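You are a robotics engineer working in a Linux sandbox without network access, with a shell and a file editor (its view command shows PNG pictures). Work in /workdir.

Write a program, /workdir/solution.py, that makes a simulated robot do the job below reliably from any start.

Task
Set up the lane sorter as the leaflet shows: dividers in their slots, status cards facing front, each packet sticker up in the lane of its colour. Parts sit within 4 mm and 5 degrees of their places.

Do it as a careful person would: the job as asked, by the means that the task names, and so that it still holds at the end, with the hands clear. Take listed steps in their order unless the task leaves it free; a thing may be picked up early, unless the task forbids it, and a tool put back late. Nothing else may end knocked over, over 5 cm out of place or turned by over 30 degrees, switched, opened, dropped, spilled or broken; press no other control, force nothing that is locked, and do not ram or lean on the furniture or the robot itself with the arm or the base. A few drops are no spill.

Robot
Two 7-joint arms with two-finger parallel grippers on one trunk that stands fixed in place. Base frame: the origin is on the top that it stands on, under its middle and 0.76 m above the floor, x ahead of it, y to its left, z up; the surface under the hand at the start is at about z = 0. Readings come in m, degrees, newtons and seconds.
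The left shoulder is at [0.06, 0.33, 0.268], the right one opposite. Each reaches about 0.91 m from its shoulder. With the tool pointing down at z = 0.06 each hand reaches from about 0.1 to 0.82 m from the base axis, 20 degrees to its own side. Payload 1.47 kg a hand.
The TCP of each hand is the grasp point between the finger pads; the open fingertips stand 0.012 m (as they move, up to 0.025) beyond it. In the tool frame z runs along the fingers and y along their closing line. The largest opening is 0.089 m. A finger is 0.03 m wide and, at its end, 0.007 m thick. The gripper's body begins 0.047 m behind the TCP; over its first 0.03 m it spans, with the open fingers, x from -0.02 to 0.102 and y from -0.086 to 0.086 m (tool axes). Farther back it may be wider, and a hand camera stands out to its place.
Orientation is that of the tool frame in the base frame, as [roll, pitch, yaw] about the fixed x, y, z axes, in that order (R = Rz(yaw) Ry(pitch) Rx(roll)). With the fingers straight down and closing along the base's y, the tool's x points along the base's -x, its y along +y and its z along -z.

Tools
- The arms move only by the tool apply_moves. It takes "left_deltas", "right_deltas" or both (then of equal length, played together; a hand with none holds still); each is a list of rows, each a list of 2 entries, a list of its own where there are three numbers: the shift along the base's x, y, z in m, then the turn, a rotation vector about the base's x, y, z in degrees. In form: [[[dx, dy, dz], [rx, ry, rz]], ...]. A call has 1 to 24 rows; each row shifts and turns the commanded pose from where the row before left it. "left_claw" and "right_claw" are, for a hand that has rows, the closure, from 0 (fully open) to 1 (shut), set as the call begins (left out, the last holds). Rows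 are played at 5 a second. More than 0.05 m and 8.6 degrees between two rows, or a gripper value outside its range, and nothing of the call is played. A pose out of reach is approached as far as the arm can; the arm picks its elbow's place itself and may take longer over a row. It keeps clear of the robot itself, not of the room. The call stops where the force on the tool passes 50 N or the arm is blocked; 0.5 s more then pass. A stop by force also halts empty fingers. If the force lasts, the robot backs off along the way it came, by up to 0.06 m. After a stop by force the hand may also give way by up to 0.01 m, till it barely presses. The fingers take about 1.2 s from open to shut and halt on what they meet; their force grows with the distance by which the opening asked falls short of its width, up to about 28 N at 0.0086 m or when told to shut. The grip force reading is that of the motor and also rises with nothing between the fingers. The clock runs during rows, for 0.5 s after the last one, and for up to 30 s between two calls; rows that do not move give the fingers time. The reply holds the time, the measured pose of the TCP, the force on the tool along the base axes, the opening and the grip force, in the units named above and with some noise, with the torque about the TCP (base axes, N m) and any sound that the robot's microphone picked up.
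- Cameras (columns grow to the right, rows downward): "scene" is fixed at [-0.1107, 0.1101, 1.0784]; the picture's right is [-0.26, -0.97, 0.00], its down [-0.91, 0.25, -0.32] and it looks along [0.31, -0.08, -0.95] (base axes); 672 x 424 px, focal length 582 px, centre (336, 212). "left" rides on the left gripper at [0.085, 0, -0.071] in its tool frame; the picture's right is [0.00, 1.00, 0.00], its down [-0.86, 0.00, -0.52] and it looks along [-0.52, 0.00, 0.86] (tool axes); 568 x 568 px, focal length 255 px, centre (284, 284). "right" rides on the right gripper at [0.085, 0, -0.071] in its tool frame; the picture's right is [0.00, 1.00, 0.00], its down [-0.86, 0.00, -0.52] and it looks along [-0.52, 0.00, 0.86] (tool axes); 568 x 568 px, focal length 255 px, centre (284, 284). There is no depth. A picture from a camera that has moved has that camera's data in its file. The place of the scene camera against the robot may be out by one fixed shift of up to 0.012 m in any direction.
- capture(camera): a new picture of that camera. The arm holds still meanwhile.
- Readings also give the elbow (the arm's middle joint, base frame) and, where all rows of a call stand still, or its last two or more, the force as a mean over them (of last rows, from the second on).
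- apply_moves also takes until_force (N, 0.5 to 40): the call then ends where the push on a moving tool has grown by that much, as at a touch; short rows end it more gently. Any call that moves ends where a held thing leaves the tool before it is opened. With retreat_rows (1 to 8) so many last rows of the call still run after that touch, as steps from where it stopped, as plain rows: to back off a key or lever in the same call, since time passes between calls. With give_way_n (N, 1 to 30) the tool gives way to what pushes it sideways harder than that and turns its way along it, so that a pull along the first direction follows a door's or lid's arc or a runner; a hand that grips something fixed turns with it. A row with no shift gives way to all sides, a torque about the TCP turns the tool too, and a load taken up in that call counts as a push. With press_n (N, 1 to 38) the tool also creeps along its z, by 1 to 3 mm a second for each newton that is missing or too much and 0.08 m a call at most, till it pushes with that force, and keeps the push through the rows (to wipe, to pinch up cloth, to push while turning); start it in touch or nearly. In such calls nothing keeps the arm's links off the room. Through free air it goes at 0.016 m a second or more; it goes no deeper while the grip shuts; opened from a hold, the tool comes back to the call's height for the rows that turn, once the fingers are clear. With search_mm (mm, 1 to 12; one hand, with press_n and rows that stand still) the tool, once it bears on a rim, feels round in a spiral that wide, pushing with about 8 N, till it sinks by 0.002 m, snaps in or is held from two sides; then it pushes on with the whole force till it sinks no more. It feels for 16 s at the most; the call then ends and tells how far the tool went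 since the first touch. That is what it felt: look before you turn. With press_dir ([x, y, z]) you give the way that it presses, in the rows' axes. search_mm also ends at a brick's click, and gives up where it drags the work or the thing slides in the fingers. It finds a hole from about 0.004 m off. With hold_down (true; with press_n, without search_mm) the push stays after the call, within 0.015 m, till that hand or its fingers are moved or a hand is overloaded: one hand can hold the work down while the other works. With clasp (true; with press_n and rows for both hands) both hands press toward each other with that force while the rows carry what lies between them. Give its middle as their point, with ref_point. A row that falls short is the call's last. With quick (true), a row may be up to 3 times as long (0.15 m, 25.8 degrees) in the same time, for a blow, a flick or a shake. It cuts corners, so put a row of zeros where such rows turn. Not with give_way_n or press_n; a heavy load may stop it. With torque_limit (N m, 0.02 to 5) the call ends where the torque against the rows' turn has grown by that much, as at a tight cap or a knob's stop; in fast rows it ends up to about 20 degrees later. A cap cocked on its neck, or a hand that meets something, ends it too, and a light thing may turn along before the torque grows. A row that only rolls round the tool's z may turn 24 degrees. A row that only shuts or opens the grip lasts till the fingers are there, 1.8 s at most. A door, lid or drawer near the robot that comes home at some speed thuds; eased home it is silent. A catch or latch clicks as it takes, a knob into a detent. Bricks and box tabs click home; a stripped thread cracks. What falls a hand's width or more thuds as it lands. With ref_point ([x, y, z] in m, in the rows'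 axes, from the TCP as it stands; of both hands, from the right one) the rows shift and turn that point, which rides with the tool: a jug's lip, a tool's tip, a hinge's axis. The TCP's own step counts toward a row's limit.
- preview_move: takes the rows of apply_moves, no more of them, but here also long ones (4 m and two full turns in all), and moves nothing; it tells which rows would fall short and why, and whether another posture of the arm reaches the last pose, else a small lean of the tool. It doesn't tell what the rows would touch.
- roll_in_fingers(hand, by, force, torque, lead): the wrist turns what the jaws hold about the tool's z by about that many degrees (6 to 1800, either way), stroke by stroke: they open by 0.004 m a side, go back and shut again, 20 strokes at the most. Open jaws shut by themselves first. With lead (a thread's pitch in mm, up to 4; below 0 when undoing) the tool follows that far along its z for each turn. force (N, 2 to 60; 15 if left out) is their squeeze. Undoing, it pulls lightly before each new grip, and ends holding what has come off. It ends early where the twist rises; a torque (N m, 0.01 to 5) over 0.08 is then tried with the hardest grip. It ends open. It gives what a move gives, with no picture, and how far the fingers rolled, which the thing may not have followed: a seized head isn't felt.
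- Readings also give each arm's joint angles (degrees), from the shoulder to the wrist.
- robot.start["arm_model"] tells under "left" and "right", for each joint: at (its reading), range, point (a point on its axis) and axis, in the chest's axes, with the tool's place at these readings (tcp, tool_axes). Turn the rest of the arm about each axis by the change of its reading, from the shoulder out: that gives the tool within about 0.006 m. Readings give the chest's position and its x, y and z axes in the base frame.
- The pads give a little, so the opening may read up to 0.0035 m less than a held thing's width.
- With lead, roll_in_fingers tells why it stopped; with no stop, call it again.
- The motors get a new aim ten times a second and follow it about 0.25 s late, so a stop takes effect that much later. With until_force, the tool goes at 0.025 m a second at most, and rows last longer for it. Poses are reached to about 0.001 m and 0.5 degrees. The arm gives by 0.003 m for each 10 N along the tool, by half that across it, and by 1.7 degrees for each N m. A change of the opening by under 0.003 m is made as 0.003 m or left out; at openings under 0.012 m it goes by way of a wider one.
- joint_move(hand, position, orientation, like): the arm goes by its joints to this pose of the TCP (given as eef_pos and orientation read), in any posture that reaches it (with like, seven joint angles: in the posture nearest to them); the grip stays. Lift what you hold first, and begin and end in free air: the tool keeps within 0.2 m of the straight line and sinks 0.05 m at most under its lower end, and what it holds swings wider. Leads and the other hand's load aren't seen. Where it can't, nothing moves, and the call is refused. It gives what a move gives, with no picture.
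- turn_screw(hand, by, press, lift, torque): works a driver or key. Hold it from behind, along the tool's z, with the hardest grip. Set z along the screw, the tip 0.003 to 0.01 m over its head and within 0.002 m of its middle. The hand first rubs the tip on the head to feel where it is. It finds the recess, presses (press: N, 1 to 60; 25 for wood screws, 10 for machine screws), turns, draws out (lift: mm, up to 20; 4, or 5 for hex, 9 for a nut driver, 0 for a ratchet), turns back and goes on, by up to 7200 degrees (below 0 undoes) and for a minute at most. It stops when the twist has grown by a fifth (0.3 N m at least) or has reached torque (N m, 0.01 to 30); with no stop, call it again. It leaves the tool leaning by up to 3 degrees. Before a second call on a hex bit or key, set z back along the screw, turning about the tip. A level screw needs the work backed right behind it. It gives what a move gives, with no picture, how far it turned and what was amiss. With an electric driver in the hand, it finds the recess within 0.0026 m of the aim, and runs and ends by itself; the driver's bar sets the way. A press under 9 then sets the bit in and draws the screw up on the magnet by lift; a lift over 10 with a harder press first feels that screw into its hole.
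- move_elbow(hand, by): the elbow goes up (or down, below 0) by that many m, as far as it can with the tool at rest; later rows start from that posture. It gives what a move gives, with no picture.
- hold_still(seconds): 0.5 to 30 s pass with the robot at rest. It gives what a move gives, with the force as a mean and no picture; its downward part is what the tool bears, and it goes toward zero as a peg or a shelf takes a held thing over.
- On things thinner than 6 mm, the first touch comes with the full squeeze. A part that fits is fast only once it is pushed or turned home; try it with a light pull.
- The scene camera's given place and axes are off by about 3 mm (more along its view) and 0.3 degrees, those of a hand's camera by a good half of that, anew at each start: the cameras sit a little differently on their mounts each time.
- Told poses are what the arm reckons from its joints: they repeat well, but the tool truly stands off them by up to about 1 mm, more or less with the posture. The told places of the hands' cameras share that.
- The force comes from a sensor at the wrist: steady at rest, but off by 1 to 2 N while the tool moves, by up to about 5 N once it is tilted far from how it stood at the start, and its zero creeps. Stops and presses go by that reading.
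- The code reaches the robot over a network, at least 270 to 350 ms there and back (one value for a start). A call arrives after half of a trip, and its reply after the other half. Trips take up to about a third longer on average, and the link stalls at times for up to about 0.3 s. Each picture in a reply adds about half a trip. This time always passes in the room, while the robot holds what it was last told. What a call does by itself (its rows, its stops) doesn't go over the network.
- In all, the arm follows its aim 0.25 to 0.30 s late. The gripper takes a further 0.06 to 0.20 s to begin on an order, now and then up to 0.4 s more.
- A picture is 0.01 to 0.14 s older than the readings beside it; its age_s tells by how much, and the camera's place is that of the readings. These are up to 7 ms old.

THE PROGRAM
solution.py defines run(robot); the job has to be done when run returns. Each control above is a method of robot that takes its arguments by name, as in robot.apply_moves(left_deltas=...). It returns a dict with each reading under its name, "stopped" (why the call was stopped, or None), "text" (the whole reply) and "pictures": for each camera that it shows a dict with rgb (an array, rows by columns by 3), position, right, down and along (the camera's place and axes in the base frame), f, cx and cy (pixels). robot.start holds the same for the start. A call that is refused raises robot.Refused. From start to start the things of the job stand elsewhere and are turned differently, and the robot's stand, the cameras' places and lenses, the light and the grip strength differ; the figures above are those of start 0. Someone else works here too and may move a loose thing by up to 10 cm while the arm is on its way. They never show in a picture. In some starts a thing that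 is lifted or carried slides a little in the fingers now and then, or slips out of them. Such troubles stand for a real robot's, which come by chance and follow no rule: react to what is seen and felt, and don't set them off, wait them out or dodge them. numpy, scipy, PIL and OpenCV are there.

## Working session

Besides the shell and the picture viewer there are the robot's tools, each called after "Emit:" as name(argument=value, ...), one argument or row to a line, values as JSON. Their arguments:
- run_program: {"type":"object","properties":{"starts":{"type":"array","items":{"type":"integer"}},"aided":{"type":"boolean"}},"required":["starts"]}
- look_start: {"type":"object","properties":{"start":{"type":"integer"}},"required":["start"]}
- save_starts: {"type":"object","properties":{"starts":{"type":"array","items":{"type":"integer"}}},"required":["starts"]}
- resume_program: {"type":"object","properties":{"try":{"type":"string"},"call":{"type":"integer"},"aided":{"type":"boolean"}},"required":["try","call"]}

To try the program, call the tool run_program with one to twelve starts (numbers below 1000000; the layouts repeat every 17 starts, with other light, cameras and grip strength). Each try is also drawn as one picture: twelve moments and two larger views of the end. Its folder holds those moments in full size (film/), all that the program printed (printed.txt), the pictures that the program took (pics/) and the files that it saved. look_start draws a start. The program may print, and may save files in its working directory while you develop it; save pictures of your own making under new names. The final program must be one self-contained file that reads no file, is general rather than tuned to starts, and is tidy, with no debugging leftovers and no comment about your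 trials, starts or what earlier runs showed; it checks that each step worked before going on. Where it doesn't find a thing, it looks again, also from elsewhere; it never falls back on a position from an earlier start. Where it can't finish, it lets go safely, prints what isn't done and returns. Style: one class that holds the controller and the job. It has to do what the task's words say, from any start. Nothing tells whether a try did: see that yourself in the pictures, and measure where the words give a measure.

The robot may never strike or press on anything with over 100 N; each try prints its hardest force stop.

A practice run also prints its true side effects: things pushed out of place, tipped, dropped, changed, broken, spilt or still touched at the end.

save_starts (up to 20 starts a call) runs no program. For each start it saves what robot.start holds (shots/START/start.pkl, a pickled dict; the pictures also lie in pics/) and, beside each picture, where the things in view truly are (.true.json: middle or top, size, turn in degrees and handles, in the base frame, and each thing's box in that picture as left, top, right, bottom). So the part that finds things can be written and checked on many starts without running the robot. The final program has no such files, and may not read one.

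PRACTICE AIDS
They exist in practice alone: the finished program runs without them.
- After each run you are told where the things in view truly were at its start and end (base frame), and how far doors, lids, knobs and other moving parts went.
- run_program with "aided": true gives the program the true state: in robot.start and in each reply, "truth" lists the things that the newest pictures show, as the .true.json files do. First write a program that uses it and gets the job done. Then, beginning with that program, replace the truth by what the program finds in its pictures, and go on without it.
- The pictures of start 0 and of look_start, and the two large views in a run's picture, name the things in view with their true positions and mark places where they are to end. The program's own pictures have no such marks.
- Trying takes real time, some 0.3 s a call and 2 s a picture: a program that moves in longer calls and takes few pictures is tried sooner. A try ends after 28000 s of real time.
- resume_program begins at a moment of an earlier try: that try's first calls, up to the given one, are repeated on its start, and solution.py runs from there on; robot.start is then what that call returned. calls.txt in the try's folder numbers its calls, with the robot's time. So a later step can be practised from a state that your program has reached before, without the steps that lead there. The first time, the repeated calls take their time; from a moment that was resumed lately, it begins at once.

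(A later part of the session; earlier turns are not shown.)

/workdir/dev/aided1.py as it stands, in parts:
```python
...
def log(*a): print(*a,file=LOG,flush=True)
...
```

```bash
cd /workdir; for s in 2 3 7 8 9 13; do echo == $s; grep -B1 -E "NOTE|LOST" runs/007_start$s/log.txt | sed 's/  */ /g' | cut -c1-420; grep MOVED runs/007_start$s/log.txt | grep -v -- "0.105\]" | head; python3 - <<E
import re
prev=None
for l in open('runs/007_start$s/log.txt'):
    m=re.match(r'\s+HELD (.*?) \[(.*?)\] (\S+) (\S+)',l)
    if m:
        v=[float(a) for a in m[2].split()]+[float(m[3]),float(m[4])]
        if prev and prev[0]==m[1] and max(abs(a-b) for a,b in zip(v[:3]+v[4:],prev[1][:3]+prev[1][4:]))>1.5: print('  slide',m[1],prev[1],v,last[:50])
        prev=(m[1],v)
    else: last=l
E
done
```

```text
== 2
r t 10.4 [ 0.426 -0.171 0.3 ] [ 0. -20. 0.] err [ 0.4 -0.2 0.8] [0. 0.1 0.2] q [ -93 -107 36 130 82 126 146] F [0.1, -0.3, -0.3] gap 0.0888 0.0 
r t 13.2 [ 0.277 -0.149 0.22 ] [-30. 0. 0.] err [ 85.2 -12.8 44.9] [ 17. -11.2 0.3] q [ -93 -115 31 133 75 139 155] F [0.2, -0.3, -0.5] gap 0.0888 0.0 NOTE ["right hand out of reach, approached as far as the arm can: row 3 (row 3: the arm would meet the robot's body; short by 0.029 m and 6.0 degrees)"]
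r t 14.9 [ 0.277 -0.149 0.22 ] [-120. 0. 0.] err [ 80.9 -12.7 43.7] [ 1.025e+02 -1.080e+01 1.000e-01] q [ -93 -116 31 133 74 140 159] F [0.3, -0.2, -0.3] gap 0.0888 0.0 NOTE ["right hand out of reach, approached as far as the arm can: row 1 (row 1: the arm would meet the robot's body; short by 0.003 m and 3.0 degrees)"]
r t 17.6 [ 0.277 -0.149 0.22 ] [-210. 0. 0.] err [ 81. -12.6 43.8] [-1.674e+02 -1.080e+01 1.000e-01] q [ -93 -116 31 133 74 140 159] F [0.3, -0.1, -0.1] gap 0.0888 0.0 NOTE ["right hand out of reach, approached as far as the arm can: row 1 (row 1: the arm would meet the robot's body; short by 0.004 m and 8.0 degrees)"]
   MOVED yellow-stickered packet [0.26, -0.008, 0.125] -83.0 -> [0.261, -0.008, 0.034] -83.0 0
   MOVED blue-stickered packet [0.272, -0.103, 0.124] -83.0 -> [0.271, -0.102, 0.03] -83.0 0
   MOVED green-stickered packet [0.284, -0.198, 0.123] -83.0 -> [0.283, -0.197, 0.032] -83.0 0
   MOVED red-stickered packet [0.294, -0.291, 0.127] -83.0 -> [0.295, -0.291, 0.037] -83.0 0
  slide short lane divider [-1.0, -0.0, -33.0, -180.0, 0.0] [1.0, 0.0, -34.0, 180.0, 0.0] l t 101.4 [0.273 0.308 0.11 ] [179.   0.   0.] err
  slide short lane divider [0.0, 0.0, -34.0, -180.0, 0.0] [168.0, -2.0, -114.0, -84.0, 0.0] r t 112.4 [ 0.265 -0.225  0.28 ] [-270.  -45.    0
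  slide short lane divider [168.0, -2.0, -114.0, -84.0, 0.0] [326.0, 70.0, -224.0, -83.0, 0.0] r t 115.8 [ 0.36  -0.569  0.27 ] [-270.    0.    0
  slide short lane divider [326.0, 70.0, -224.0, -83.0, 0.0] [0.0, -1.0, -34.0, 180.0, 0.0] l t 116.9 [ 0.265 -0.055  0.175] [187.   0.   0.] 
== 3
r t 21.8 [ 0.33 -0.309 0.25 ] [-90. 0. 0.] err [-0.6 -0.8 0.1] [ 0. 0.4 -0.1] q [ 34 -46 -24 148 -17 76 -68] F [0.0, 0.6, -0.4] gap 0.0888 0.0 
l t 25.4 [0.313 0.071 0.22 ] [30. 0. 0.] err [-4.2 74.4 28.1] [3.8 0.2 0. ] q [ -93 -116 30 132 67 151 170] F [-0.1, 0.2, 0.1] gap 0.0888 0.1 NOTE ["left hand out of reach, approached as far as the arm can: row 7 (row 7: the arm would meet the robot's body; short by 0.039 m and 2.0 degrees)"]
l t 27.0 [0.313 0.071 0.22 ] [120. 0. 0.] err [-4. 74.7 28.3] [-86.1 0.2 -0.1] q [ -93 -116 30 132 67 151 170] F [-0.3, 0.2, 0.1] gap 0.0888 0.0 NOTE ["left hand out of reach, approached as far as the arm can: row 1 (row 1: the arm would meet the robot's body; short by 0.007 m and 8.0 degrees)"]
l t 28.7 [0.313 0.071 0.22 ] [210. 0. 0.] err [-4. 74.7 28.3] [-1.761e+02 3.000e-01 -1.000e-01] q [ -93 -116 30 132 67 151 170] F [0.0, 0.2, 0.2] gap 0.0888 0.0 NOTE ["left hand out of reach, approached as far as the arm can: row 1 (row 1: the arm would meet the robot's body; short by 0.003 m and 8.0 degrees)"]
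l t 31.1 [0.34 0.415 0.19 ] [180. 0. 0.] err [ -29.5 -253.4 56. ] [-138.1 0.2 -0. ] q [ -95 -116 30 133 66 150 175] F [0.0, 0.1, 0.1] gap 0.0237 0.2 NOTE ['left hand out of reach, approached as far as the arm can: row 2 (row 2: joint 2, 7 at its end (1 is at the shoulder); short by 0.013 m and 7.0 degrees)']
l t 32.9 [0.34 0.415 0.1 ] [180. 0. 0.] err [ -28.7 -250.8 145.9] [-137.4 0.2 -0. ] q [ -95 -116 30 133 65 150 175] F [-0.1, 0.0, 0.1] gap 0.0237 0.1 NOTE ['left hand out of reach, approached as far as the arm can: row 1 (row 1: joint 2, 7 at its end (1 is at the shoulder); short by 0.014 m and 7.0 degrees)']
l t 34.0 [0.34 0.415 0.075] [180. 0. 0.] err [ -29. -247.8 170.7] [-136.4 0.6 0.3] q [ -95 -116 31 133 65 150 175] F [0.0, -0.1, 0.3] gap 0.0237 0.1 NOTE ['left hand out of reach, approached as far as the arm can: row 1 (row 1: joint 2, 7 at its end (1 is at the shoulder); short by 0.015 m and 7.0 degrees)']
l t 35.8 [0.311 0.167 0.246] [44. 0. 0.] err [-0.2 -0.1 0.9] [ 0. 0.2 -0. ] q [ -95 -116 30 133 65 150 175] F [-0.1, 0.1, 0.2] gap 0.0 22.4 
l t 36.9 [0.34 0.415 0.11 ] [180. 0. 0.] err [ -29.2 -247.9 136.6] [-136.4 0.2 -0. ] q [ -95 -116 30 133 65 150 175] F [0.1, 0.1, 0.4] gap 0.0 22.4 NOTE ['left hand out of reach, approached as far as the arm can: row 1 (row 1: joint 2, 7 at its end (1 is at the shoulder); short by 0.015 m and 7.0 degrees)']
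 HELD short lane divider [ 192. 159. -205.] -44 0 [0.34, 0.415, 0.042]
l t 38.0 [0.34 0.415 0.2 ] [180. 0. 0.] err [ -28.6 -244.9 47. ] [-135.7 0.2 0. ] q [ -96 -116 30 133 64 150 175] F [-0.1, 0.3, 0.3] gap 0.0 22.6 NOTE ['left hand out of reach, approached as far as the arm can: row 1 (row 1: joint 2, 7 at its end (1 is at the shoulder); short by 0.012 m and 7.0 degrees)']
 HELD short lane divider [ 192. 155. -205.] -44 0 [0.34, 0.415, 0.042]
l t 39.1 [ 0.321 -0.024 0.2 ] [5. 0. 0.] err [ -9.6 185.7 45.8] [37.3 0.2 0.1] q [ -95 -116 30 133 66 150 175] F [-0.1, 0.3, 0.2] gap 0.0 22.2 NOTE ['left hand out of reach, approached as far as the arm can: row 1 (row 1: joint 2, 7 at its end (1 is at the shoulder); short by 0.031 m and 6.0 degrees)']
 HELD short lane divider [ 191. 168. -204.] -42 0 [0.34, 0.415, 0.042]
l t 40.3 [ 0.321 -0.024 0.175] [5. 0. 0.] err [ -9.2 177.7 69.8] [35.3 0.6 0.3] q [ -94 -116 31 132 66 150 175] F [0.0, 0.5, 0.1] gap 0.0 23.0 NOTE ['left hand out of reach, approached as far as the arm can: row 1 (row 1: joint 2, 7 at its end (1 is at the shoulder); short by 0.032 m and 5.0 degrees)']
 HELD short lane divider [ 190. 181. -203.] -40 0 [0.34, 0.415, 0.042]
LOST
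  slide short lane divider [192.0, 159.0, -205.0, -44.0, 0.0] [192.0, 155.0, -205.0, -44.0, 0.0] l t 38.0 [0.34  0.415 0.2  ] [180.   0.   0.] err 
  slide short lane divider [192.0, 155.0, -205.0, -44.0, 0.0] [191.0, 168.0, -204.0, -42.0, 0.0] l t 39.1 [ 0.321 -0.024  0.2  ] [5. 0. 0.] err [ -
  slide short lane divider [191.0, 168.0, -204.0, -42.0, 0.0] [190.0, 181.0, -203.0, -40.0, 0.0] l t 40.3 [ 0.321 -0.024  0.175] [5. 0. 0.] err [ -
== 7
l t 2.1 [0.3 0.36 0.33] [45. 0. 0.] err [-0.5 -0.1 -0.3] [-0.1 0.1 0.1] q [ 18 -49 -15 138 -12 91 -127] F [0.2, -0.3, -0.2] gap 0.0888 0.1 NOTE ['head pan, tilt: [-1.0, 59.7]']
r t 3.6 [ 0.29 -0.04 0.35] [0. 0. 0.] err [-0.8 0.3 -0.2] [ 0. -0.1 -0.3] q [ 54 -21 -2 118 -1 83 -128] F [0.0, 0.1, 0.0] gap 0.0888 0.1 NOTE ['head pan, tilt: [-1.0, 59.7]']
r t 6.4 [ 0.481 -0.08 0.3 ] [ 0. -20. 0.] err [ 1.1 -0.2 0.4] [0.1 0.1 0.3] q [ 45 -10 -9 122 -16 53 -137] F [0.2, 0.4, 0.0] gap 0.0888 0.1 NOTE ['head pan, tilt: [-1.0, 59.7]']
r t 8.8 [ 0.363 -0.039 0.22 ] [-30. 0. 0.] err [-0. 0.9 0.2] [-0.4 0.1 -0. ] q [ 47 -9 -3 128 0 61 -105] F [0.1, -0.1, 0.1] gap 0.0888 0.2 NOTE ['head pan, tilt: [-1.0, 59.7]']
r t 12.6 [ 0.363 -0.039 0.22 ] [-120. 0. 0.] err [-0.3 -0.6 0.1] [ 0.2 -0.3 -0.1] q [ 40 -9 4 128 1 61 -17] F [0.1, 0.1, 0.0] gap 0.0888 0.1 NOTE ['head pan, tilt: [-1.0, 59.7]']
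r t 16.3 [ 0.363 -0.039 0.22 ] [-210. 0. 0.] err [-0. -0.7 -0.3] [0. 0. 0.2] q [ 33 -9 11 128 2 61 72] F [0.1, 0.0, 0.0] gap 0.0888 0.1 NOTE ['head pan, tilt: [-1.0, 59.7]']
r t 20.9 [ 0.33 -0.419 0.25 ] [-90. 0. 0.] err [-0.9 -0.8 -0.2] [-0.1 0.3 0. ] q [ 37 -54 -41 144 -32 83 -76] F [0.0, 0.4, 0.0] gap 0.0888 0.1 NOTE ['head pan, tilt: [-1.0, 59.7]']
l t 25.3 [ 0.363 -0.039 0.22 ] [30. 0. 0.] err [-0.2 1.5 1.2] [0.3 0. 0.2] q [ 37 2 13 116 0 62 -99] F [0.3, -0.4, -0.6] gap 0.0888 0.0 NOTE ['head pan, tilt: [-1.0, 59.7]']
l t 29.9 [ 0.363 -0.039 0.22 ] [120. 0. 0.] err [-0.1 -1. -1. ] [-0.3 -0.2 -0.2] q [ 38 2 13 116 -1 62 -9] F [-0.4, -0.4, -0.4] gap 0.0888 0.1 NOTE ['head pan, tilt: [-1.0, 59.7]']
l t 33.7 [ 0.363 -0.039 0.22 ] [210. 0. 0.] err [-0.7 0.6 0.5] [ 0.2 0.2 -0.1] q [ 38 2 12 116 -1 62 81] F [0.2, -0.1, 0.0] gap 0.0888 0.1 NOTE ['head pan, tilt: [-1.0, 59.7]']
l t 37.0 [0.34 0.315 0.19 ] [180. 0. 0.] err [-0.4 -0.1 -0.5] [-0.4 0.1 0.1] q [ 23 -39 -18 155 -13 62 14] F [-0.2, -0.2, -0.7] gap 0.0239 0.1 NOTE ['head pan, tilt: [-1.0, 59.7]']
l t 39.0 [0.34 0.315 0.1 ] [180. 0. 0.] err [ 0. 0.2 -0.1] [ 0.2 -0.5 -0. ] q [ 22 -26 -22 164 -14 42 14] F [-0.2, -0.2, -0.4] gap 0.0239 0.0 NOTE ['head pan, tilt: [-1.0, 59.7]']
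l t 40.1 [0.34 0.315 0.075] [180. 0. 0.] err [0. 0.1 0.3] [0.2 0.1 0. ] q [ 22 -22 -22 166 -14 35 13] F [-0.1, -0.3, -0.4] gap 0.0239 0.0 NOTE ['head pan, tilt: [-1.0, 59.7]']
l t 41.7 [0.34 0.315 0.075] [180. 0. 0.] err [-0.1 0. -0.1] [-0.1 0.1 0. ] q [ 22 -22 -22 166 -14 35 13] F [0.3, -0.5, -0.3] gap 0.0028 25.2 NOTE ['head pan, tilt: [-1.0, 59.7]']
l t 43.2 [0.34 0.315 0.11 ] [180. 0. 0.] err [-0.6 0. 0.4] [0.2 0.2 0. ] q [ 23 -29 -22 164 -15 45 15] F [0.2, -0.3, -0.6] gap 0.0028 24.5 NOTE ['head pan, tilt: [-1.0, 59.7]']
 HELD short lane divider [ -1. 0. -33.] 180 0 [0.34, 0.315, 0.077]
l t 44.7 [0.34 0.315 0.2 ] [180. 0. 0.] err [ 0.9 -0.4 -0.1] [-0.4 0. -0.1] q [ 23 -39 -18 154 -12 64 14] F [0.1, -0.4, -0.7] gap 0.0028 24.7 NOTE ['head pan, tilt: [-1.0, 59.7]']
 HELD short lane divider [ -0. -0. -34.] -180 0 [0.341, 0.315, 0.166]
l t 48.2 [ 0.355 -0.134 0.2 ] [175. 0. 0.] err [ 0.9 0.8 -0.6] [0.3 0. 0.1] q [ 48 17 10 101 -3 63 55] F [-0.2, 0.4, -0.5] gap 0.0028 24.7 NOTE ['head pan, tilt: [-1.0, 59.7]']
 HELD short lane divider [ -0. 0. -33.] 180 0 [0.356, -0.133, 0.166]
l t 49.4 [ 0.355 -0.134 0.175] [175. 0. 0.] err [-0.4 0.7 0.7] [-0.2 -0.1 0.1] q [ 48 18 10 103 -4 59 55] F [-0.4, 0.3, -0.6] gap 0.0028 25.1 NOTE ['head pan, tilt: [-1.0, 59.7]']
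 HELD short lane divider [ -1. 0. -34.] -180 0 [0.355, -0.133, 0.142]
l t 51.0 [ 0.355 -0.134 0.15 ] [175. 0. 0.] err [ 0.1 -0.6 0.1] [-0.1 -0.1 0. ] q [ 48 20 10 105 -4 56 55] F [-0.1, -0.4, -0.4] gap 0.0028 24.5 NOTE ['head pan, tilt: [-1.0, 59.7]']
 HELD short lane divider [ -0. -0. -33.] -180 0 [0.355, -0.134, 0.117]
l t 55.0 [ 0.355 -0.134 0.072] [175. 0. 0.] err [ 0.4 -0. 8.2] [ 0.1 0. -0.1] q [ 49 26 10 108 -6 46 57] F [0.0, 0.3, 0.5] gap 0.0028 24.8 NOTE ['head pan, tilt: [-1.0, 59.7]']
 HELD short lane divider [ 0. -1. -33.] 180 0 [0.355, -0.133, 0.047]
l t 56.7 [ 0.355 -0.134 0.08 ] [175. 0. 0.] err [ 0.1 0. -0.1] [ 0. 0. -0.1] q [ 49 26 10 108 -6 46 57] F [0.1, -0.3, 0.1] gap 0.02 0.0 NOTE ['head pan, tilt: [-1.0, 59.7]']
l t 58.2 [ 0.355 -0.134 0.19 ] [175. 0. 0.] err [-0.4 -0.1 0.5] [ 0. 0. -0.1] q [ 48 17 11 102 -4 62 55] F [0.0, -0.5, -0.4] gap 0.02 0.1 NOTE ['head pan, tilt: [-1.0, 59.7]']
l t 62.3 [0.34 0.36 0.19] [180. 0. 0.] err [-0.8 0.4 -0.5] [0.3 0.2 0.2] q [ 17 -39 -22 155 -15 63 7] F [-0.2, -0.2, 0.1] gap 0.0239 0.0 NOTE ['head pan, tilt: [-1.0, 59.7]']
l t 64.4 [0.34 0.36 0.1 ] [180. 0. 0.] err [0.7 0.4 0. ] [-0.2 -0.1 0.1] q [ 18 -27 -27 164 -18 43 7] F [0.0, -0.3, -0.1] gap 0.0239 0.0 NOTE ['head pan, tilt: [-1.0, 59.7]']
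l t 65.5 [0.34 0.36 0.075] [180. 0. 0.] err [ 0.1 -0.1 0.9] [-0.2 -0.1 0.1] q [ 19 -22 -28 165 -18 36 6] F [-0.4, -0.1, -0.6] gap 0.0239 0.2 NOTE ['head pan, tilt: [-1.0, 59.7]']
l t 67.1 [0.34 0.36 0.076] [180. 0. 0.] err [-0.2 0.4 -0.3] [ 0. -0.1 0.1] q [ 19 -22 -28 165 -18 36 6] F [0.0, -0.2, -0.6] gap 0.0028 25.0 NOTE ['head pan, tilt: [-1.0, 59.7]']
l t 68.6 [0.34 0.36 0.11] [180. 0. 0.] err [ 0. -0.9 0. ] [ 0.3 0.1 -0.4] q [ 17 -29 -25 163 -18 45 8] F [0.0, -0.3, -0.9] gap 0.0028 24.7 NOTE ['head pan, tilt: [-1.0, 59.7]']
 HELD short lane divider [ 0. 0. -34.] 180 0 [0.34, 0.359, 0.076]
l t 70.1 [0.34 0.36 0.2 ] [180. 0. 0.] err [-0.1 -0.3 0.5] [-0.2 0. 0.1] q [ 18 -40 -22 154 -15 65 8] F [-0.3, -0.2, -0.8] gap 0.0028 24.7 NOTE ['head pan, tilt: [-1.0, 59.7]']
 HELD short lane divider [ -0. -0. -34.] -180 0 [0.34, 0.36, 0.167]
l t 73.0 [ 0.363 -0.039 0.2 ] [175. 0. 0.] err [-0. -0.4 -0.2] [0.3 0.1 0. ] q [ 40 3 11 118 -1 59 46] F [0.1, -0.2, -0.6] gap 0.0028 25.0 NOTE ['head pan, tilt: [-1.0, 59.7]']
 HELD short lane divider [ 0. -0. -40.] 180 0 [0.363, -0.039, 0.16]
l t 74.1 [ 0.363 -0.039 0.175] [175. 0. 0.] err [-0.3 1.4 0.2] [-0.2 0.1 0.1] q [ 40 4 11 121 -1 55 46] F [0.6, 0.0, -1.1] gap 0.0028 25.6 NOTE ['head pan, tilt: [-1.0, 59.7]']
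 HELD short lane divider [ -0. -1. -40.] -180 0 [0.363, -0.037, 0.135]
l t 75.7 [ 0.363 -0.039 0.15 ] [175. 0. 0.] err [ 0.5 -1.2 -0.1] [-0.1 -0.1 -0.1] q [ 40 7 11 122 -2 51 47] F [-0.4, -0.3, -0.3] gap 0.0028 25.2 NOTE ['head pan, tilt: [-1.0, 59.7]']
 HELD short lane divider [ -0. -0. -40.] -180 0 [0.364, -0.04, 0.11]
l t 79.4 [ 0.363 -0.039 0.072] [175. 0. 0.] err [-0.2 0.2 14.7] [0. 0. 0.] q [ 43 13 8 126 -3 41 48] F [0.0, -0.3, -0.2] gap 0.0032 24.9 NOTE ['head pan, tilt: [-1.0, 59.7]']
 HELD short lane divider [ -0. 0. -40.] -180 0 [0.363, -0.039, 0.047]
l t 80.9 [ 0.363 -0.039 0.087] [175. 0. 0.] err [0. 0. 0.] [0. 0. 0.] q [ 43 13 8 126 -3 41 48] F [0.0, -0.3, -0.3] gap 0.02 0.1 NOTE ['head pan, tilt: [-1.0, 59.7]']
l t 82.4 [ 0.363 -0.039 0.19 ] [175. 0. 0.] err [-0.6 -0.3 -0. ] [0. 0. 0.] q [ 42 4 9 119 -1 57 46] F [0.3, -0.1, -0.4] gap 0.02 0.0 NOTE ['head pan, tilt: [-1.0, 59.7]']
l t 87.0 [0.34 0.405 0.19 ] [180. 0. 0.] err [ 0.4 -0.8 -0.1] [0. 0.1 0.1] q [ 12 -38 -24 154 -16 62 0] F [0.0, -0.4, 0.2] gap 0.0239 0.0 NOTE ['head pan, tilt: [-1.0, 59.7]']
l t 89.8 [0.34 0.405 0.1 ] [180. 0. 0.] err [0. 0.2 0.1] [ 0. -0.1 -0.3] q [ 11 -26 -29 162 -19 42 -1] F [0.2, -0.3, 0.0] gap 0.0239 0.0 NOTE ['head pan, tilt: [-1.0, 59.7]']
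l t 90.8 [0.34 0.405 0.075] [180. 0. 0.] err [0.7 1. 0.1] [ 0. -0.2 0.2] q [ 12 -20 -31 163 -18 36 -2] F [0.3, 0.1, 0.1] gap 0.0239 0.1 NOTE ['head pan, tilt: [-1.0, 59.7]']
l t 92.6 [0.341 0.406 0.075] [180. 0. 0.] err [-0.7 -0.7 0.3] [ 0. 0.1 -0.2] q [ 12 -21 -30 164 -18 35 -2] F [-0.8, -1.3, 1.6] gap 0.0028 24.8 NOTE ['head pan, tilt: [-1.0, 59.7]']
l t 94.1 [0.34 0.405 0.11 ] [180. 0. 0.] err [-0.1 0.4 0.2] [ 0. 0.1 -0.1] q [ 11 -28 -28 162 -18 44 -1] F [0.2, -0.5, -0.3] gap 0.0028 25.1 NOTE ['head pan, tilt: [-1.0, 59.7]']
 HELD short lane divider [ -0. 0. -33.] -180 0 [0.34, 0.405, 0.077]
l t 95.6 [0.34 0.405 0.2 ] [180. 0. 0.] err [-0.1 -0.3 -1. ] [0. 0. 0.3] q [ 12 -38 -24 152 -16 64 -1] F [0.0, 0.2, -0.9] gap 0.0028 25.3 NOTE ['head pan, tilt: [-1.0, 59.7]']
 HELD short lane divider [ -0. -0. -34.] -180 0 [0.34, 0.405, 0.165]
l t 98.4 [0.371 0.056 0.2 ] [175. 0. 0.] err [-0.3 -0. -0.2] [ 0. -0.1 0.2] q [ 33 -9 8 131 2 58 35] F [-0.4, -0.1, -0.2] gap 0.0028 25.1 NOTE ['head pan, tilt: [-1.0, 59.7]']
 HELD short lane divider [ 0. -0. -34.] -180 0 [0.371, 0.056, 0.166]
r t 104.1 [ 0.371 -0.17 0.28 ] [-270. -45. 0.] err [-0.8 0.7 1.1] [ 0. -0. 0.2] q [ 18 -32 -14 147 41 66 78] F [0.2, 0.3, 0.7] gap 0.0888 0.1 NOTE ['head pan, tilt: [-1.0, 59.7]']
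 HELD short lane divider [ 36. 16. -234.] -95 0 [0.355, -0.133, 0.047]
r t 107.1 [ 0.36 -0.459 0.27 ] [-270. 0. 0.] err [-0.6 -0.4 0.1] [ 0.2 -0.1 0. ] q [ -4 -31 -16 137 -8 73 75] F [0.0, 0.5, -0.2] gap 0.0888 0.0 NOTE ['head pan, tilt: [-1.0, 59.7]']
 HELD short lane divider [ 326. 3. -223.] -95 0 [0.355, -0.133, 0.047]
l t 108.1 [0.371 0.056 0.175] [175. 0. 0.] err [-0.9 0.1 0.9] [ 0. 0. -0.2] q [ 32 -7 9 133 1 54 36] F [0.1, 0.1, -0.2] gap 0.0028 25.0 NOTE ['head pan, tilt: [-1.0, 59.7]']
< truncated lines 98-102 >
...56, 0.047]
l t 115.4 [0.371 0.056 0.08 ] [175. 0. 0.] err [0.1 0. 0. ] [ 0. -0.4 -0. ] q [ 32 4 9 139 -1 37 37] F [0.1, -0.3, -0.2] gap 0.02 0.1 NOTE ['head pan, tilt: [-1.0, 59.7]']
l t 116.9 [0.371 0.056 0.19 ] [175. 0. 0.] err [-0.3 -0.3 1. ] [0. 0. 0.2] q [ 32 -8 10 132 2 56 35] F [0.1, -0.1, -0.4] gap 0.02 0.0 NOTE ['head pan, tilt: [-1.0, 59.7]']
l t 120.5 [0.315 0.242 0.19 ] [90. 0. 0.] err [ 0.4 1. -1.1] [ 0. 0.3 -0.1] q [ 34 -41 -15 157 -11 63 -62] F [-0.2, -0.3, -0.6] gap 0.02 0.0 NOTE ['head pan, tilt: [-1.0, 59.7]']
l t 122.4 [0.315 0.242 0.1 ] [90. 0. 0.] err [-0.8 -0.1 0.7] [-0.3 0. 0. ] q [ 34 -30 -17 166 -12 43 -62] F [0.3, -0.2, -0.5] gap 0.02 0.0 NOTE ['head pan, tilt: [-1.0, 59.7]']
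l t 123.5 [0.315 0.242 0.072] [90. 0. 0.] err [ 0.1 -0.4 -0.1] [ 0.2 -0.5 -0.2] q [ 34 -23 -18 168 -13 35 -61] F [-0.3, -0.5, 0.2] gap 0.02 0.1 NOTE ['head pan, tilt: [-1.0, 59.7]']
l t 125.2 [0.315 0.242 0.072] [90. 0. 0.] err [ 0.3 0.1 -0.1] [0. 0. 0.3] q [ 35 -23 -18 168 -12 35 -62] F [-0.3, -0.6, 0.0] gap 0.0021 24.2 NOTE ['head pan, tilt: [-1.0, 59.7]']
l t 126.7 [0.315 0.242 0.11 ] [90. 0. 0.] err [0.5 0. 0.3] [ 0.2 0.2 -0.1] q [ 36 -31 -19 165 -13 45 -61] F [0.0, -0.2, -0.1] gap 0.0021 24.1 NOTE ['head pan, tilt: [-1.0, 59.7]']
 HELD yellow status card [ 0. 0. -32.] -90 0 [0.315, 0.242, 0.078]
l t 128.2 [0.315 0.242 0.22 ] [90. 0. 0.] err [-0.7 0.8 -0.3] [-0.4 0.2 -0. ] q [ 36 -43 -14 153 -10 69 -62] F [0.2, -0.3, 0.1] gap 0.0021 24.2 NOTE ['head pan, tilt: [-1.0, 59.7]']
 HELD yellow status card [ 0. -1. -33.] -90 0 [0.315, 0.243, 0.187]
l t 130.3 [0.46 0.096 0.22 ] [85. 0. 0.] err [-0.1 -1.3 0.6] [ 0.3 -0.2 -0.1] q [ 44 0 -13 119 0 62 -64] F [-0.4, 0.3, -0.4] gap 0.0021 24.4 NOTE ['head pan, tilt: [-1.0, 59.7]']
 HELD yellow status card [ 1. 0. -33.] -90 0 [0.46, 0.095, 0.188]
l t 131.3 [0.46 0.096 0.185] [85. 0. 0.] err [0.3 0.3 0.4] [-0.2 0.2 0. ] q [ 43 2 -13 122 1 56 -65] F [0.4, -0.3, -0.3] gap 0.0021 24.3 NOTE ['head pan, tilt: [-1.0, 59.7]']
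 HELD yellow status card [ 0. -1. -32.] -90 0 [0.461, 0.096, 0.153]
l t 132.9 [0.46 0.096 0.175] [85. 0. 0.] err [-0. 0.5 -0.4] [-0.2 0.1 0.1] q [ 43 2 -13 124 1 54 -66] F [-0.1, -0.1, 0.1] gap 0.0021 23.7 NOTE ['head pan, tilt: [-1.0, 59.7]']
 HELD yellow status card [ 1. 0. -33.] -90 0 [0.46, 0.097, 0.142]
l t 135.6 [0.46 0.096 0.13 ] [85. 0. 0.] err [-0.2 0.8 7.7] [ 0.3 -0.2 0.4] q [ 43 6 -12 126 2 49 -66] F [-0.9, 0.0, 0.6] gap 0.0021 24.4 NOTE ['head pan, tilt: [-1.0, 59.7]']
 HELD yellow status card [ 1. -0. -33.] -90 1 [0.46, 0.097, 0.105]
l t 137.3 [0.46 0.096 0.138] [85. 0. 0.] err [ 0.4 -1. 0. ] [ 0. -0.2 -0.1] q [ 43 6 -12 126 1 48 -65] F [-0.1, -0.1, 0.2] gap 0.02 0.0 NOTE ['head pan, tilt: [-1.0, 59.7]']
l t 138.7 [0.46 0.096 0.22 ] [85. 0. 0.] err [-0.5 -0.2 0.3] [ 0. 0.2 -0.5] q [ 42 -1 -12 120 0 61 -64] F [-0.2, -0.4, -0.7] gap 0.02 0.1 NOTE ['head pan, tilt: [-1.0, 59.7]']
 MOVED yellow status card [0.461, 0.097, 0.152] -95.0 -> [0.458, 0.097, 0.105] -95.0 1
l t 140.9 [0.415 0.242 0.19 ] [90. 0. 0.] err [-0.4 1.3 -0.4] [-0.2 0.3 0.2] q [ 33 -18 -18 141 -6 56 -71] F [0.4, 0.3, -0.7] gap 0.02 0.0 NOTE ['head pan, tilt: [-1.0, 59.7]']
l t 142.9 [0.415 0.242 0.1 ] [90. 0. 0.] err [ 0.6 -1.1 -0.4] [-0.1 -0.1 0.1] q [ 34 -7 -20 148 -4 39 -73] F [-0.2, -0.4, 0.1] gap 0.02 0.0 NOTE ['head pan, tilt: [-1.0, 59.7]']
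l t 144.0 [0.415 0.242 0.072] [90. 0. 0.] err [-0.4 0.3 0. ] [ 0.3 0. -0.1] q [ 34 -3 -20 150 -2 33 -74] F [0.2, 0.1, -0.1] gap 0.02 0.0 NOTE ['head pan, tilt: [-1.0, 59.7]']
l t 145.7 [0.415 0.242 0.072] [90. 0. 0.] err [0. 0. 0.1] [ 0. -0. -0.2] q [ 34 -3 -20 150 -2 33 -74] F [0.4, -0.1, 0.0] gap 0.0021 24.5 NOTE ['head pan, tilt: [-1.0, 59.7]']
l t 147.2 [0.415 0.242 0.11 ] [90. 0. 0.] err [ 0. 0. -0.1] [-0.1 -0.4 0.1] q [ 33 -9 -19 148 -5 41 -72] F [-0.2, -0.1, -0.8] gap 0.0 23.1 NOTE ['head pan, tilt: [-1.0, 59.7]', 'stopped in row 3 (left hand): the held thing left the tool; the commanded pose is now the measured one']
 HELD blue status card [ 0. 0. -71.] -90 0 [0.415, 0.242, 0.039]
l t 148.7 [0.415 0.242 0.22 ] [90. 0. 0.] err [-0.1 0.1 -0.3] [-0.1 0.2 -0.1] q [ 32 -21 -17 138 -6 62 -71] F [-0.1, -0.1, -0.5] gap 0.0 22.8 NOTE ['head pan, tilt: [-1.0, 59.7]']
 HELD blue status card [ -0. -0. -181.] -90 0 [0.415, 0.242, 0.039]
l t 151.0 [0.452 0.001 0.22 ] [85. 0. 0.] err [ 0.1 0.2 -0.9] [ 0.3 -0.4 -0. ] q [ 43 9 -3 108 0 64 -55] F [0.0, -0.2, -0.8] gap 0.0 22.5 NOTE ['head pan, tilt: [-1.0, 59.7]']
 HELD blue status card [ 237. 57. -180.] -85 0 [0.415, 0.242, 0.039]
l t 152.1 [0.452 0.001 0.185] [85. 0. 0.] err [ 0.1 -0.4 1.1] [-0.3 0.3 0.4] q [ 42 10 -2 111 1 58 -56] F [0.2, 0.0, -0.6] gap 0.0 23.5 NOTE ['head pan, tilt: [-1.0, 59.7]']
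 HELD blue status card [ 237. 59. -147.] -85 0 [0.415, 0.242, 0.039]
LOST
  slide short lane divider [-0.0, -0.0, -34.0, -180.0, 0.0] [0.0, -0.0, -40.0, 180.0, 0.0] l t 73.0 [ 0.363 -0.039  0.2  ] [175.   0.   0.] e
  slide short lane divider [-0.0, 0.0, -40.0, -180.0, 0.0] [-0.0, 0.0, -33.0, -180.0, 0.0] l t 94.1 [0.34  0.405 0.11 ] [180.   0.   0.] err 
  slide short lane divider [0.0, -0.0, -34.0, -180.0, 0.0] [36.0, 16.0, -234.0, -95.0, 0.0] r t 104.1 [ 0.371 -0.17   0.28 ] [-270.  -45.    0
  slide short lane divider [36.0, 16.0, -234.0, -95.0, 0.0] [326.0, 3.0, -223.0, -95.0, 0.0] r t 107.1 [ 0.36  -0.459  0.27 ] [-270.    0.    0
  slide short lane divider [326.0, 3.0, -223.0, -95.0, 0.0] [0.0, -0.0, -34.0, -180.0, 0.0] l t 108.1 [0.371 0.056 0.175] [175.   0.   0.] err
  slide blue status card [0.0, 0.0, -71.0, -90.0, 0.0] [-0.0, -0.0, -181.0, -90.0, 0.0] l t 148.7 [0.415 0.242 0.22 ] [90.  0.  0.] err [-
  slide blue status card [-0.0, -0.0, -181.0, -90.0, 0.0] [237.0, 57.0, -180.0, -85.0, 0.0] l t 151.0 [0.452 0.001 0.22 ] [85.  0.  0.] err [ 
  slide blue status card [237.0, 57.0, -180.0, -85.0, 0.0] [237.0, 59.0, -147.0, -85.0, 0.0] l t 152.1 [0.452 0.001 0.185] [85.  0.  0.] err [ 
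== 8
   MOVED yellow-stickered packet [0.366, 0.118, 0.126] -136.0 -> [0.367, 0.118, 0.034] -136.0 0
   MOVED blue-stickered packet [0.298, 0.051, 0.124] -136.0 -> [0.299, 0.052, 0.03] -136.0 0
   MOVED green-stickered packet [0.23, -0.014, 0.123] -136.0 -> [0.231, -0.014, 0.032] -136.0 0
   MOVED red-stickered packet [0.162, -0.08, 0.128] -136.0 -> [0.162, -0.08, 0.037] -136.0 0
  slide short lane divider [0.0, -0.0, -34.0, -180.0, 0.0] [256.0, -2.0, -113.0, -136.0, 0.0] r t 112.0 [ 0.333 -0.17   0.28 ] [-270.  -45.    0
  slide short lane divider [256.0, -2.0, -113.0, -136.0, 0.0] [354.0, 164.0, -224.0, -136.0, 0.0] r t 114.7 [ 0.36  -0.401  0.27 ] [-270.    0.    0
  slide short lane divider [354.0, 164.0, -224.0, -136.0, 0.0] [0.0, -0.0, -34.0, -180.0, 0.0] l t 116.7 [0.333 0.085 0.175] [134.   0.   0.] err
  slide red status card [0.0, 1.0, -34.0, -90.0, 0.0] [-0.0, -0.0, -32.0, -90.0, 0.0] l t 212.8 [ 0.221 -0.141  0.22 ] [44.  0.  0.] err
== 9
   MOVED yellow-stickered packet [0.35, -0.106, 0.126] 123.0 -> [0.351, -0.105, 0.034] 123.0 0
   MOVED blue-stickered packet [0.298, -0.026, 0.124] 123.0 -> [0.299, -0.027, 0.03] 123.0 0
   MOVED green-stickered packet [0.247, 0.054, 0.117] 123.0 -> [0.247, 0.053, 0.032] 123.0 0
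   MOVED red-stickered packet [0.194, 0.133, 0.128] 123.0 -> [0.194, 0.134, 0.037] 123.0 0
  slide short lane divider [0.0, -0.0, -34.0, -180.0, 0.0] [2.0, 0.0, -40.0, 180.0, 0.0] l t 44.5 [ 0.324 -0.066  0.2  ] [213.   0.   0.] e
  slide short lane divider [1.0, 1.0, -39.0, 180.0, 0.0] [1.0, -0.0, -34.0, -180.0, 0.0] l t 63.6 [0.34 0.41 0.11] [180.   0.   0.] err [-0
  slide short lane divider [2.0, 1.0, -33.0, 180.0, 0.0] [0.0, -0.0, -34.0, -180.0, 0.0] l t 88.6 [0.34  0.455 0.11 ] [180.   0.   0.] err 
  slide short lane divider [1.0, 1.0, -33.0, 180.0, 0.0] [104.0, -103.0, -234.0, -57.0, 0.0] r t 98.7 [ 0.22 -0.17  0.28] [-270.  -45.    0.] e
  slide short lane divider [104.0, -103.0, -234.0, -57.0, 0.0] [341.0, 35.0, -224.0, -57.0, 0.0] r t 101.4 [ 0.36  -0.406  0.27 ] [-270.    0.    0
  slide short lane divider [341.0, 35.0, -224.0, -57.0, 0.0] [1.0, 1.0, -33.0, 180.0, 0.0] l t 102.4 [0.22  0.093 0.175] [213.   0.   0.] err
  slide yellow status card [0.0, 0.0, -33.0, 90.0, 0.0] [-1.0, 2.0, -33.0, 90.0, 1.0] l t 126.0 [ 0.278 -0.152  0.22 ] [123.   0.   0.] 
  slide green-stickered packet [-1.0, 1.0, -27.0, 0.0, 0.0] [-2.0, -0.0, -34.0, 0.0, 0.0] r t 282.8 [0.246 0.053 0.21 ] [-147.    0.    0.] 
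  slide green-stickered packet [-2.0, -0.0, -34.0, 0.0, 0.0] [-0.0, -0.0, -33.0, 0.0, 0.0] r t 284.1 [0.246 0.053 0.15 ] [-147.    0.    0.] 
  slide green-stickered packet [-1.0, -0.0, -34.0, 0.0, 0.0] [-1.0, 0.0, -32.0, 0.0, 0.0] r t 287.7 [0.246 0.053 0.056] [-147.    0.    0.] 
== 13
 HELD yellow status card [ 1. -0. -32.] 90 0 [0.314, 0.292, 0.187]
l t 136.3 [ 0.138 -0.144 0.22 ] [99. 0. 0.] err [ 6. 13.8 -0.8] [ 5.2 -0.2 -0.1] q [ 37 0 43 118 0 62 4] F [0.1, 0.2, -0.6] gap 0.002 24.1 NOTE ['left hand out of reach, approached as far as the arm can: row 22 (row 22: the arm would meet the other arm; short by 0.015 m and 5.0 degrees)']
 HELD yellow status card [ 1. 0. -32.] 90 0 [0.144, -0.129, 0.187]
l t 137.4 [ 0.138 -0.144 0.185] [99. 0. 0.] err [ 6.4 14.2 34.1] [ 5.3 -0.2 -0.1] q [ 37 0 43 118 0 62 4] F [0.1, 0.1, -0.5] gap 0.002 24.6 NOTE ['left hand out of reach, approached as far as the arm can: row 1 (row 1: the arm would meet the other arm; short by 0.037 m and 5.0 degrees)']
 HELD yellow status card [ 1. -0. -32.] 90 0 [0.145, -0.129, 0.187]
l t 139.1 [ 0.138 -0.144 0.175] [99. 0. 0.] err [ 6.4 14.2 44.1] [ 5.3 -0.2 -0.1] q [ 37 0 43 118 0 62 4] F [0.1, 0.1, -0.5] gap 0.002 24.0 NOTE ['left hand out of reach, approached as far as the arm can: row 1 (row 1: the arm would meet the other arm; short by 0.023 m and 3.0 degrees)']
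 HELD yellow status card [ 1. -0. -32.] 90 0 [0.145, -0.129, 0.187]
l t 140.2 [ 0.138 -0.144 0.13 ] [99. 0. 0.] err [ 6.4 14.2 89.1] [ 5.3 -0.2 -0.1] q [ 37 0 43 118 0 62 4] F [0.1, 0.1, -0.5] gap 0.002 24.2 NOTE ['left hand out of reach, approached as far as the arm can: row 1 (row 1: the arm would meet the other arm; short by 0.009 m and 1.0 degrees)']
--
l t 141.8 [ 0.145 -0.13 0.219] [104. 0. 0.] err [-0.1 0. -0.1] [ 0. -0.2 -0.1] q [ 37 0 43 118 0 62 4] F [0.0, 0.1, -0.3] gap 0.0201 0.0 
l t 142.9 [ 0.138 -0.144 0.22 ] [104. 0. 0.] err [ 6.3 14.2 -1. ] [ 0. -0.2 -0.1] q [ 37 0 43 118 0 62 4] F [0.1, 0.2, -0.3] gap 0.0201 0.0 NOTE ['left hand out of reach, approached as far as the arm can: row 1 (row 1: the arm would meet the other arm; short by 0.016 m and 0.0 degrees)']
--
 MOVED red status card [0.094, 0.138, 0.153] 99.0 -> [0.094, 0.138, 0.105] 99.0 0
l t 224.9 [0.38 0.42 0.27] [90. 0. 0.] err [-225.6 -222.1 -39.5] [-134.2 0. -0.4] q [ 138 -103 -33 157 -39 122 -101] F [-0.2, -0.2, -0.2] gap 0.0201 0.0 NOTE ["left hand out of reach, approached as far as the arm can: row 5 (row 5: the arm would meet the robot's body; short by 0.006 m and 2.0 degrees)"]
--
 HELD red-stickered packet [ -0. 0. -22.] 0 0 [0.443, -0.299, 0.189]
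r t 325.2 [0.178 0.151 0.21 ] [-171. 0. 0.] err [ 32.5 -26.6 -10.4] [10.1 1.9 -4.5] q [ -8 0 79 123 1 52 51] F [0.4, 0.1, -1.6] gap 0.0473 13.5 NOTE ['right hand out of reach, approached as far as the arm can: row 22 (row 22: the arm would meet the other arm; short by 0.024 m and 8.0 degrees)', 'stops so far: 1, the hardest at 84 N', 'stopped in row 22 (right hand): the force on the tool passed its limit at 84 N (the
 HELD red-stickered packet [ -1. -3. -22.] 1 5 [0.21, 0.127, 0.178]
r t 326.4 [0.178 0.151 0.15 ] [-171. 0. 0.] err [ 32.9 -21.1 38.2] [ 6.7 1. -5.7] q [ -6 8 79 123 -7 50 61] F [4.5, -3.4, -0.6] gap 0.0473 13.7 NOTE ['right hand out of reach, approached as far as the arm can: row 2 (row 2: the arm would meet the other arm; short by 0.033 m and 6.0 degrees)', 'stops so far: 2, the hardest at 96 N', 'stopped in row 2 (right hand): the force on the tool passed its limit at 96 N (the re
 HELD red-stickered packet [ -1. -2. -21.] 0 6 [0.211, 0.132, 0.167]
r t 327.9 [0.178 0.151 0.08 ] [-171. 0. 0.] err [ 31.3 -16.3 85.2] [ 4.6 0. -7. ] q [ 0 13 74 125 -12 46 66] F [5.6, -8.6, 4.3] gap 0.0473 13.6 NOTE ['right hand out of reach, approached as far as the arm can: row 1 (row 1: the arm would meet the other arm; short by 0.014 m and 1.0 degrees)', 'stops so far: 2, the hardest at 96 N']
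 HELD red-stickered packet [ -1. -3. -21.] 0 7 [0.209, 0.138, 0.144]
r t 329.0 [0.178 0.151 0.057] [-171. 0. 0.] err [ 31.4 -16.5 108.7] [ 4.6 0. -7. ] q [ 0 12 74 125 -12 46 66] F [5.9, -8.9, 4.5] gap 0.0473 13.6 NOTE ['right hand out of reach, approached as far as the arm can: row 1 (row 1: the arm would meet the other arm; short by 0.005 m and 0.0 degrees)', 'stops so far: 2, the hardest at 96 N']
 HELD red-stickered packet [ -1. -3. -21.] 0 7 [0.209, 0.137, 0.144]
r t 330.6 [0.209 0.134 0.165] [-166. 0. 0.] err [-0.7 -0.2 0. ] [-0.1 -0.3 -6.9] q [ 0 13 74 125 -11 46 66] F [5.3, -7.7, 4.7] gap 0.0527 0.0 NOTE ['right hand out of reach, approached as far as the arm can: row 1 (row 1: the arm would meet the other arm; short by 0.0 m and 7.0 degrees)', 'heard: thud', 'stops so far: 2, the hardest at 96 N']
r t 331.7 [0.178 0.151 0.2 ] [-166. 0. 0.] err [ 30.7 -16.7 -34.9] [ 0. -0.3 -6.9] q [ 0 13 74 125 -11 46 66] F [5.1, -7.6, 4.6] gap 0.0527 0.0 NOTE ['right hand out of reach, approached as far as the arm can: row 1 (row 1: the arm would meet the other arm; short by 0.025 m and 3.0 degrees)', 'stops so far: 2, the hardest at 96 N']
   MOVED yellow status card [0.145, -0.129, 0.187] 104.0 -> [0.157, -0.154, 0.051] -168.0 90
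   MOVED yellow status card [0.157, -0.154, 0.051] -168.0 -> [0.154, -0.154, 0.052] -171.0 90
   MOVED yellow-stickered packet [0.223, -0.13, 0.126] 99.0 -> [0.224, -0.131, 0.034] 99.0 0
   MOVED blue-stickered packet [0.209, -0.037, 0.123] 100.0 -> [0.208, -0.036, 0.03] 99.0 0
   MOVED green-stickered packet [0.193, 0.057, 0.123] 99.0 -> [0.193, 0.057, 0.032] 99.0 0
   MOVED red-stickered packet [0.211, 0.131, 0.166] 106.0 -> [0.203, 0.141, 0.044] 96.0 7
  slide short lane divider [0.0, -1.0, -34.0, -180.0, 0.0] [0.0, 1.0, -34.0, -180.0, 0.0] l t 51.8 [ 0.215 -0.084  0.175] [189.   0.   0.] e
  slide short lane divider [1.0, -1.0, -34.0, -180.0, 0.0] [1.0, 1.0, -34.0, -180.0, 1.0] l t 72.6 [0.34 0.41 0.2 ] [180.   0.   0.] err [-0
  slide short lane divider [0.0, -0.0, -34.0, -180.0, 0.0] [87.0, -28.0, -233.0, -81.0, 0.0] r t 107.3 [ 0.185 -0.17   0.28 ] [-270.  -45.    0
  slide short lane divider [87.0, -28.0, -233.0, -81.0, 0.0] [327.0, 146.0, -223.0, -81.0, 0.0] r t 110.2 [ 0.36 -0.41  0.27] [-270.    0.    0.] 
  slide short lane divider [327.0, 146.0, -223.0, -81.0, 0.0] [-0.0, 0.0, -33.0, -180.0, 0.0] l t 111.3 [0.185 0.104 0.175] [189.   0.   0.] err
  slide red-stickered packet [-0.0, 0.0, -22.0, 0.0, 0.0] [-1.0, -3.0, -22.0, 1.0, 5.0] r t 325.2 [0.178 0.151 0.21 ] [-171.    0.    0.] 
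```

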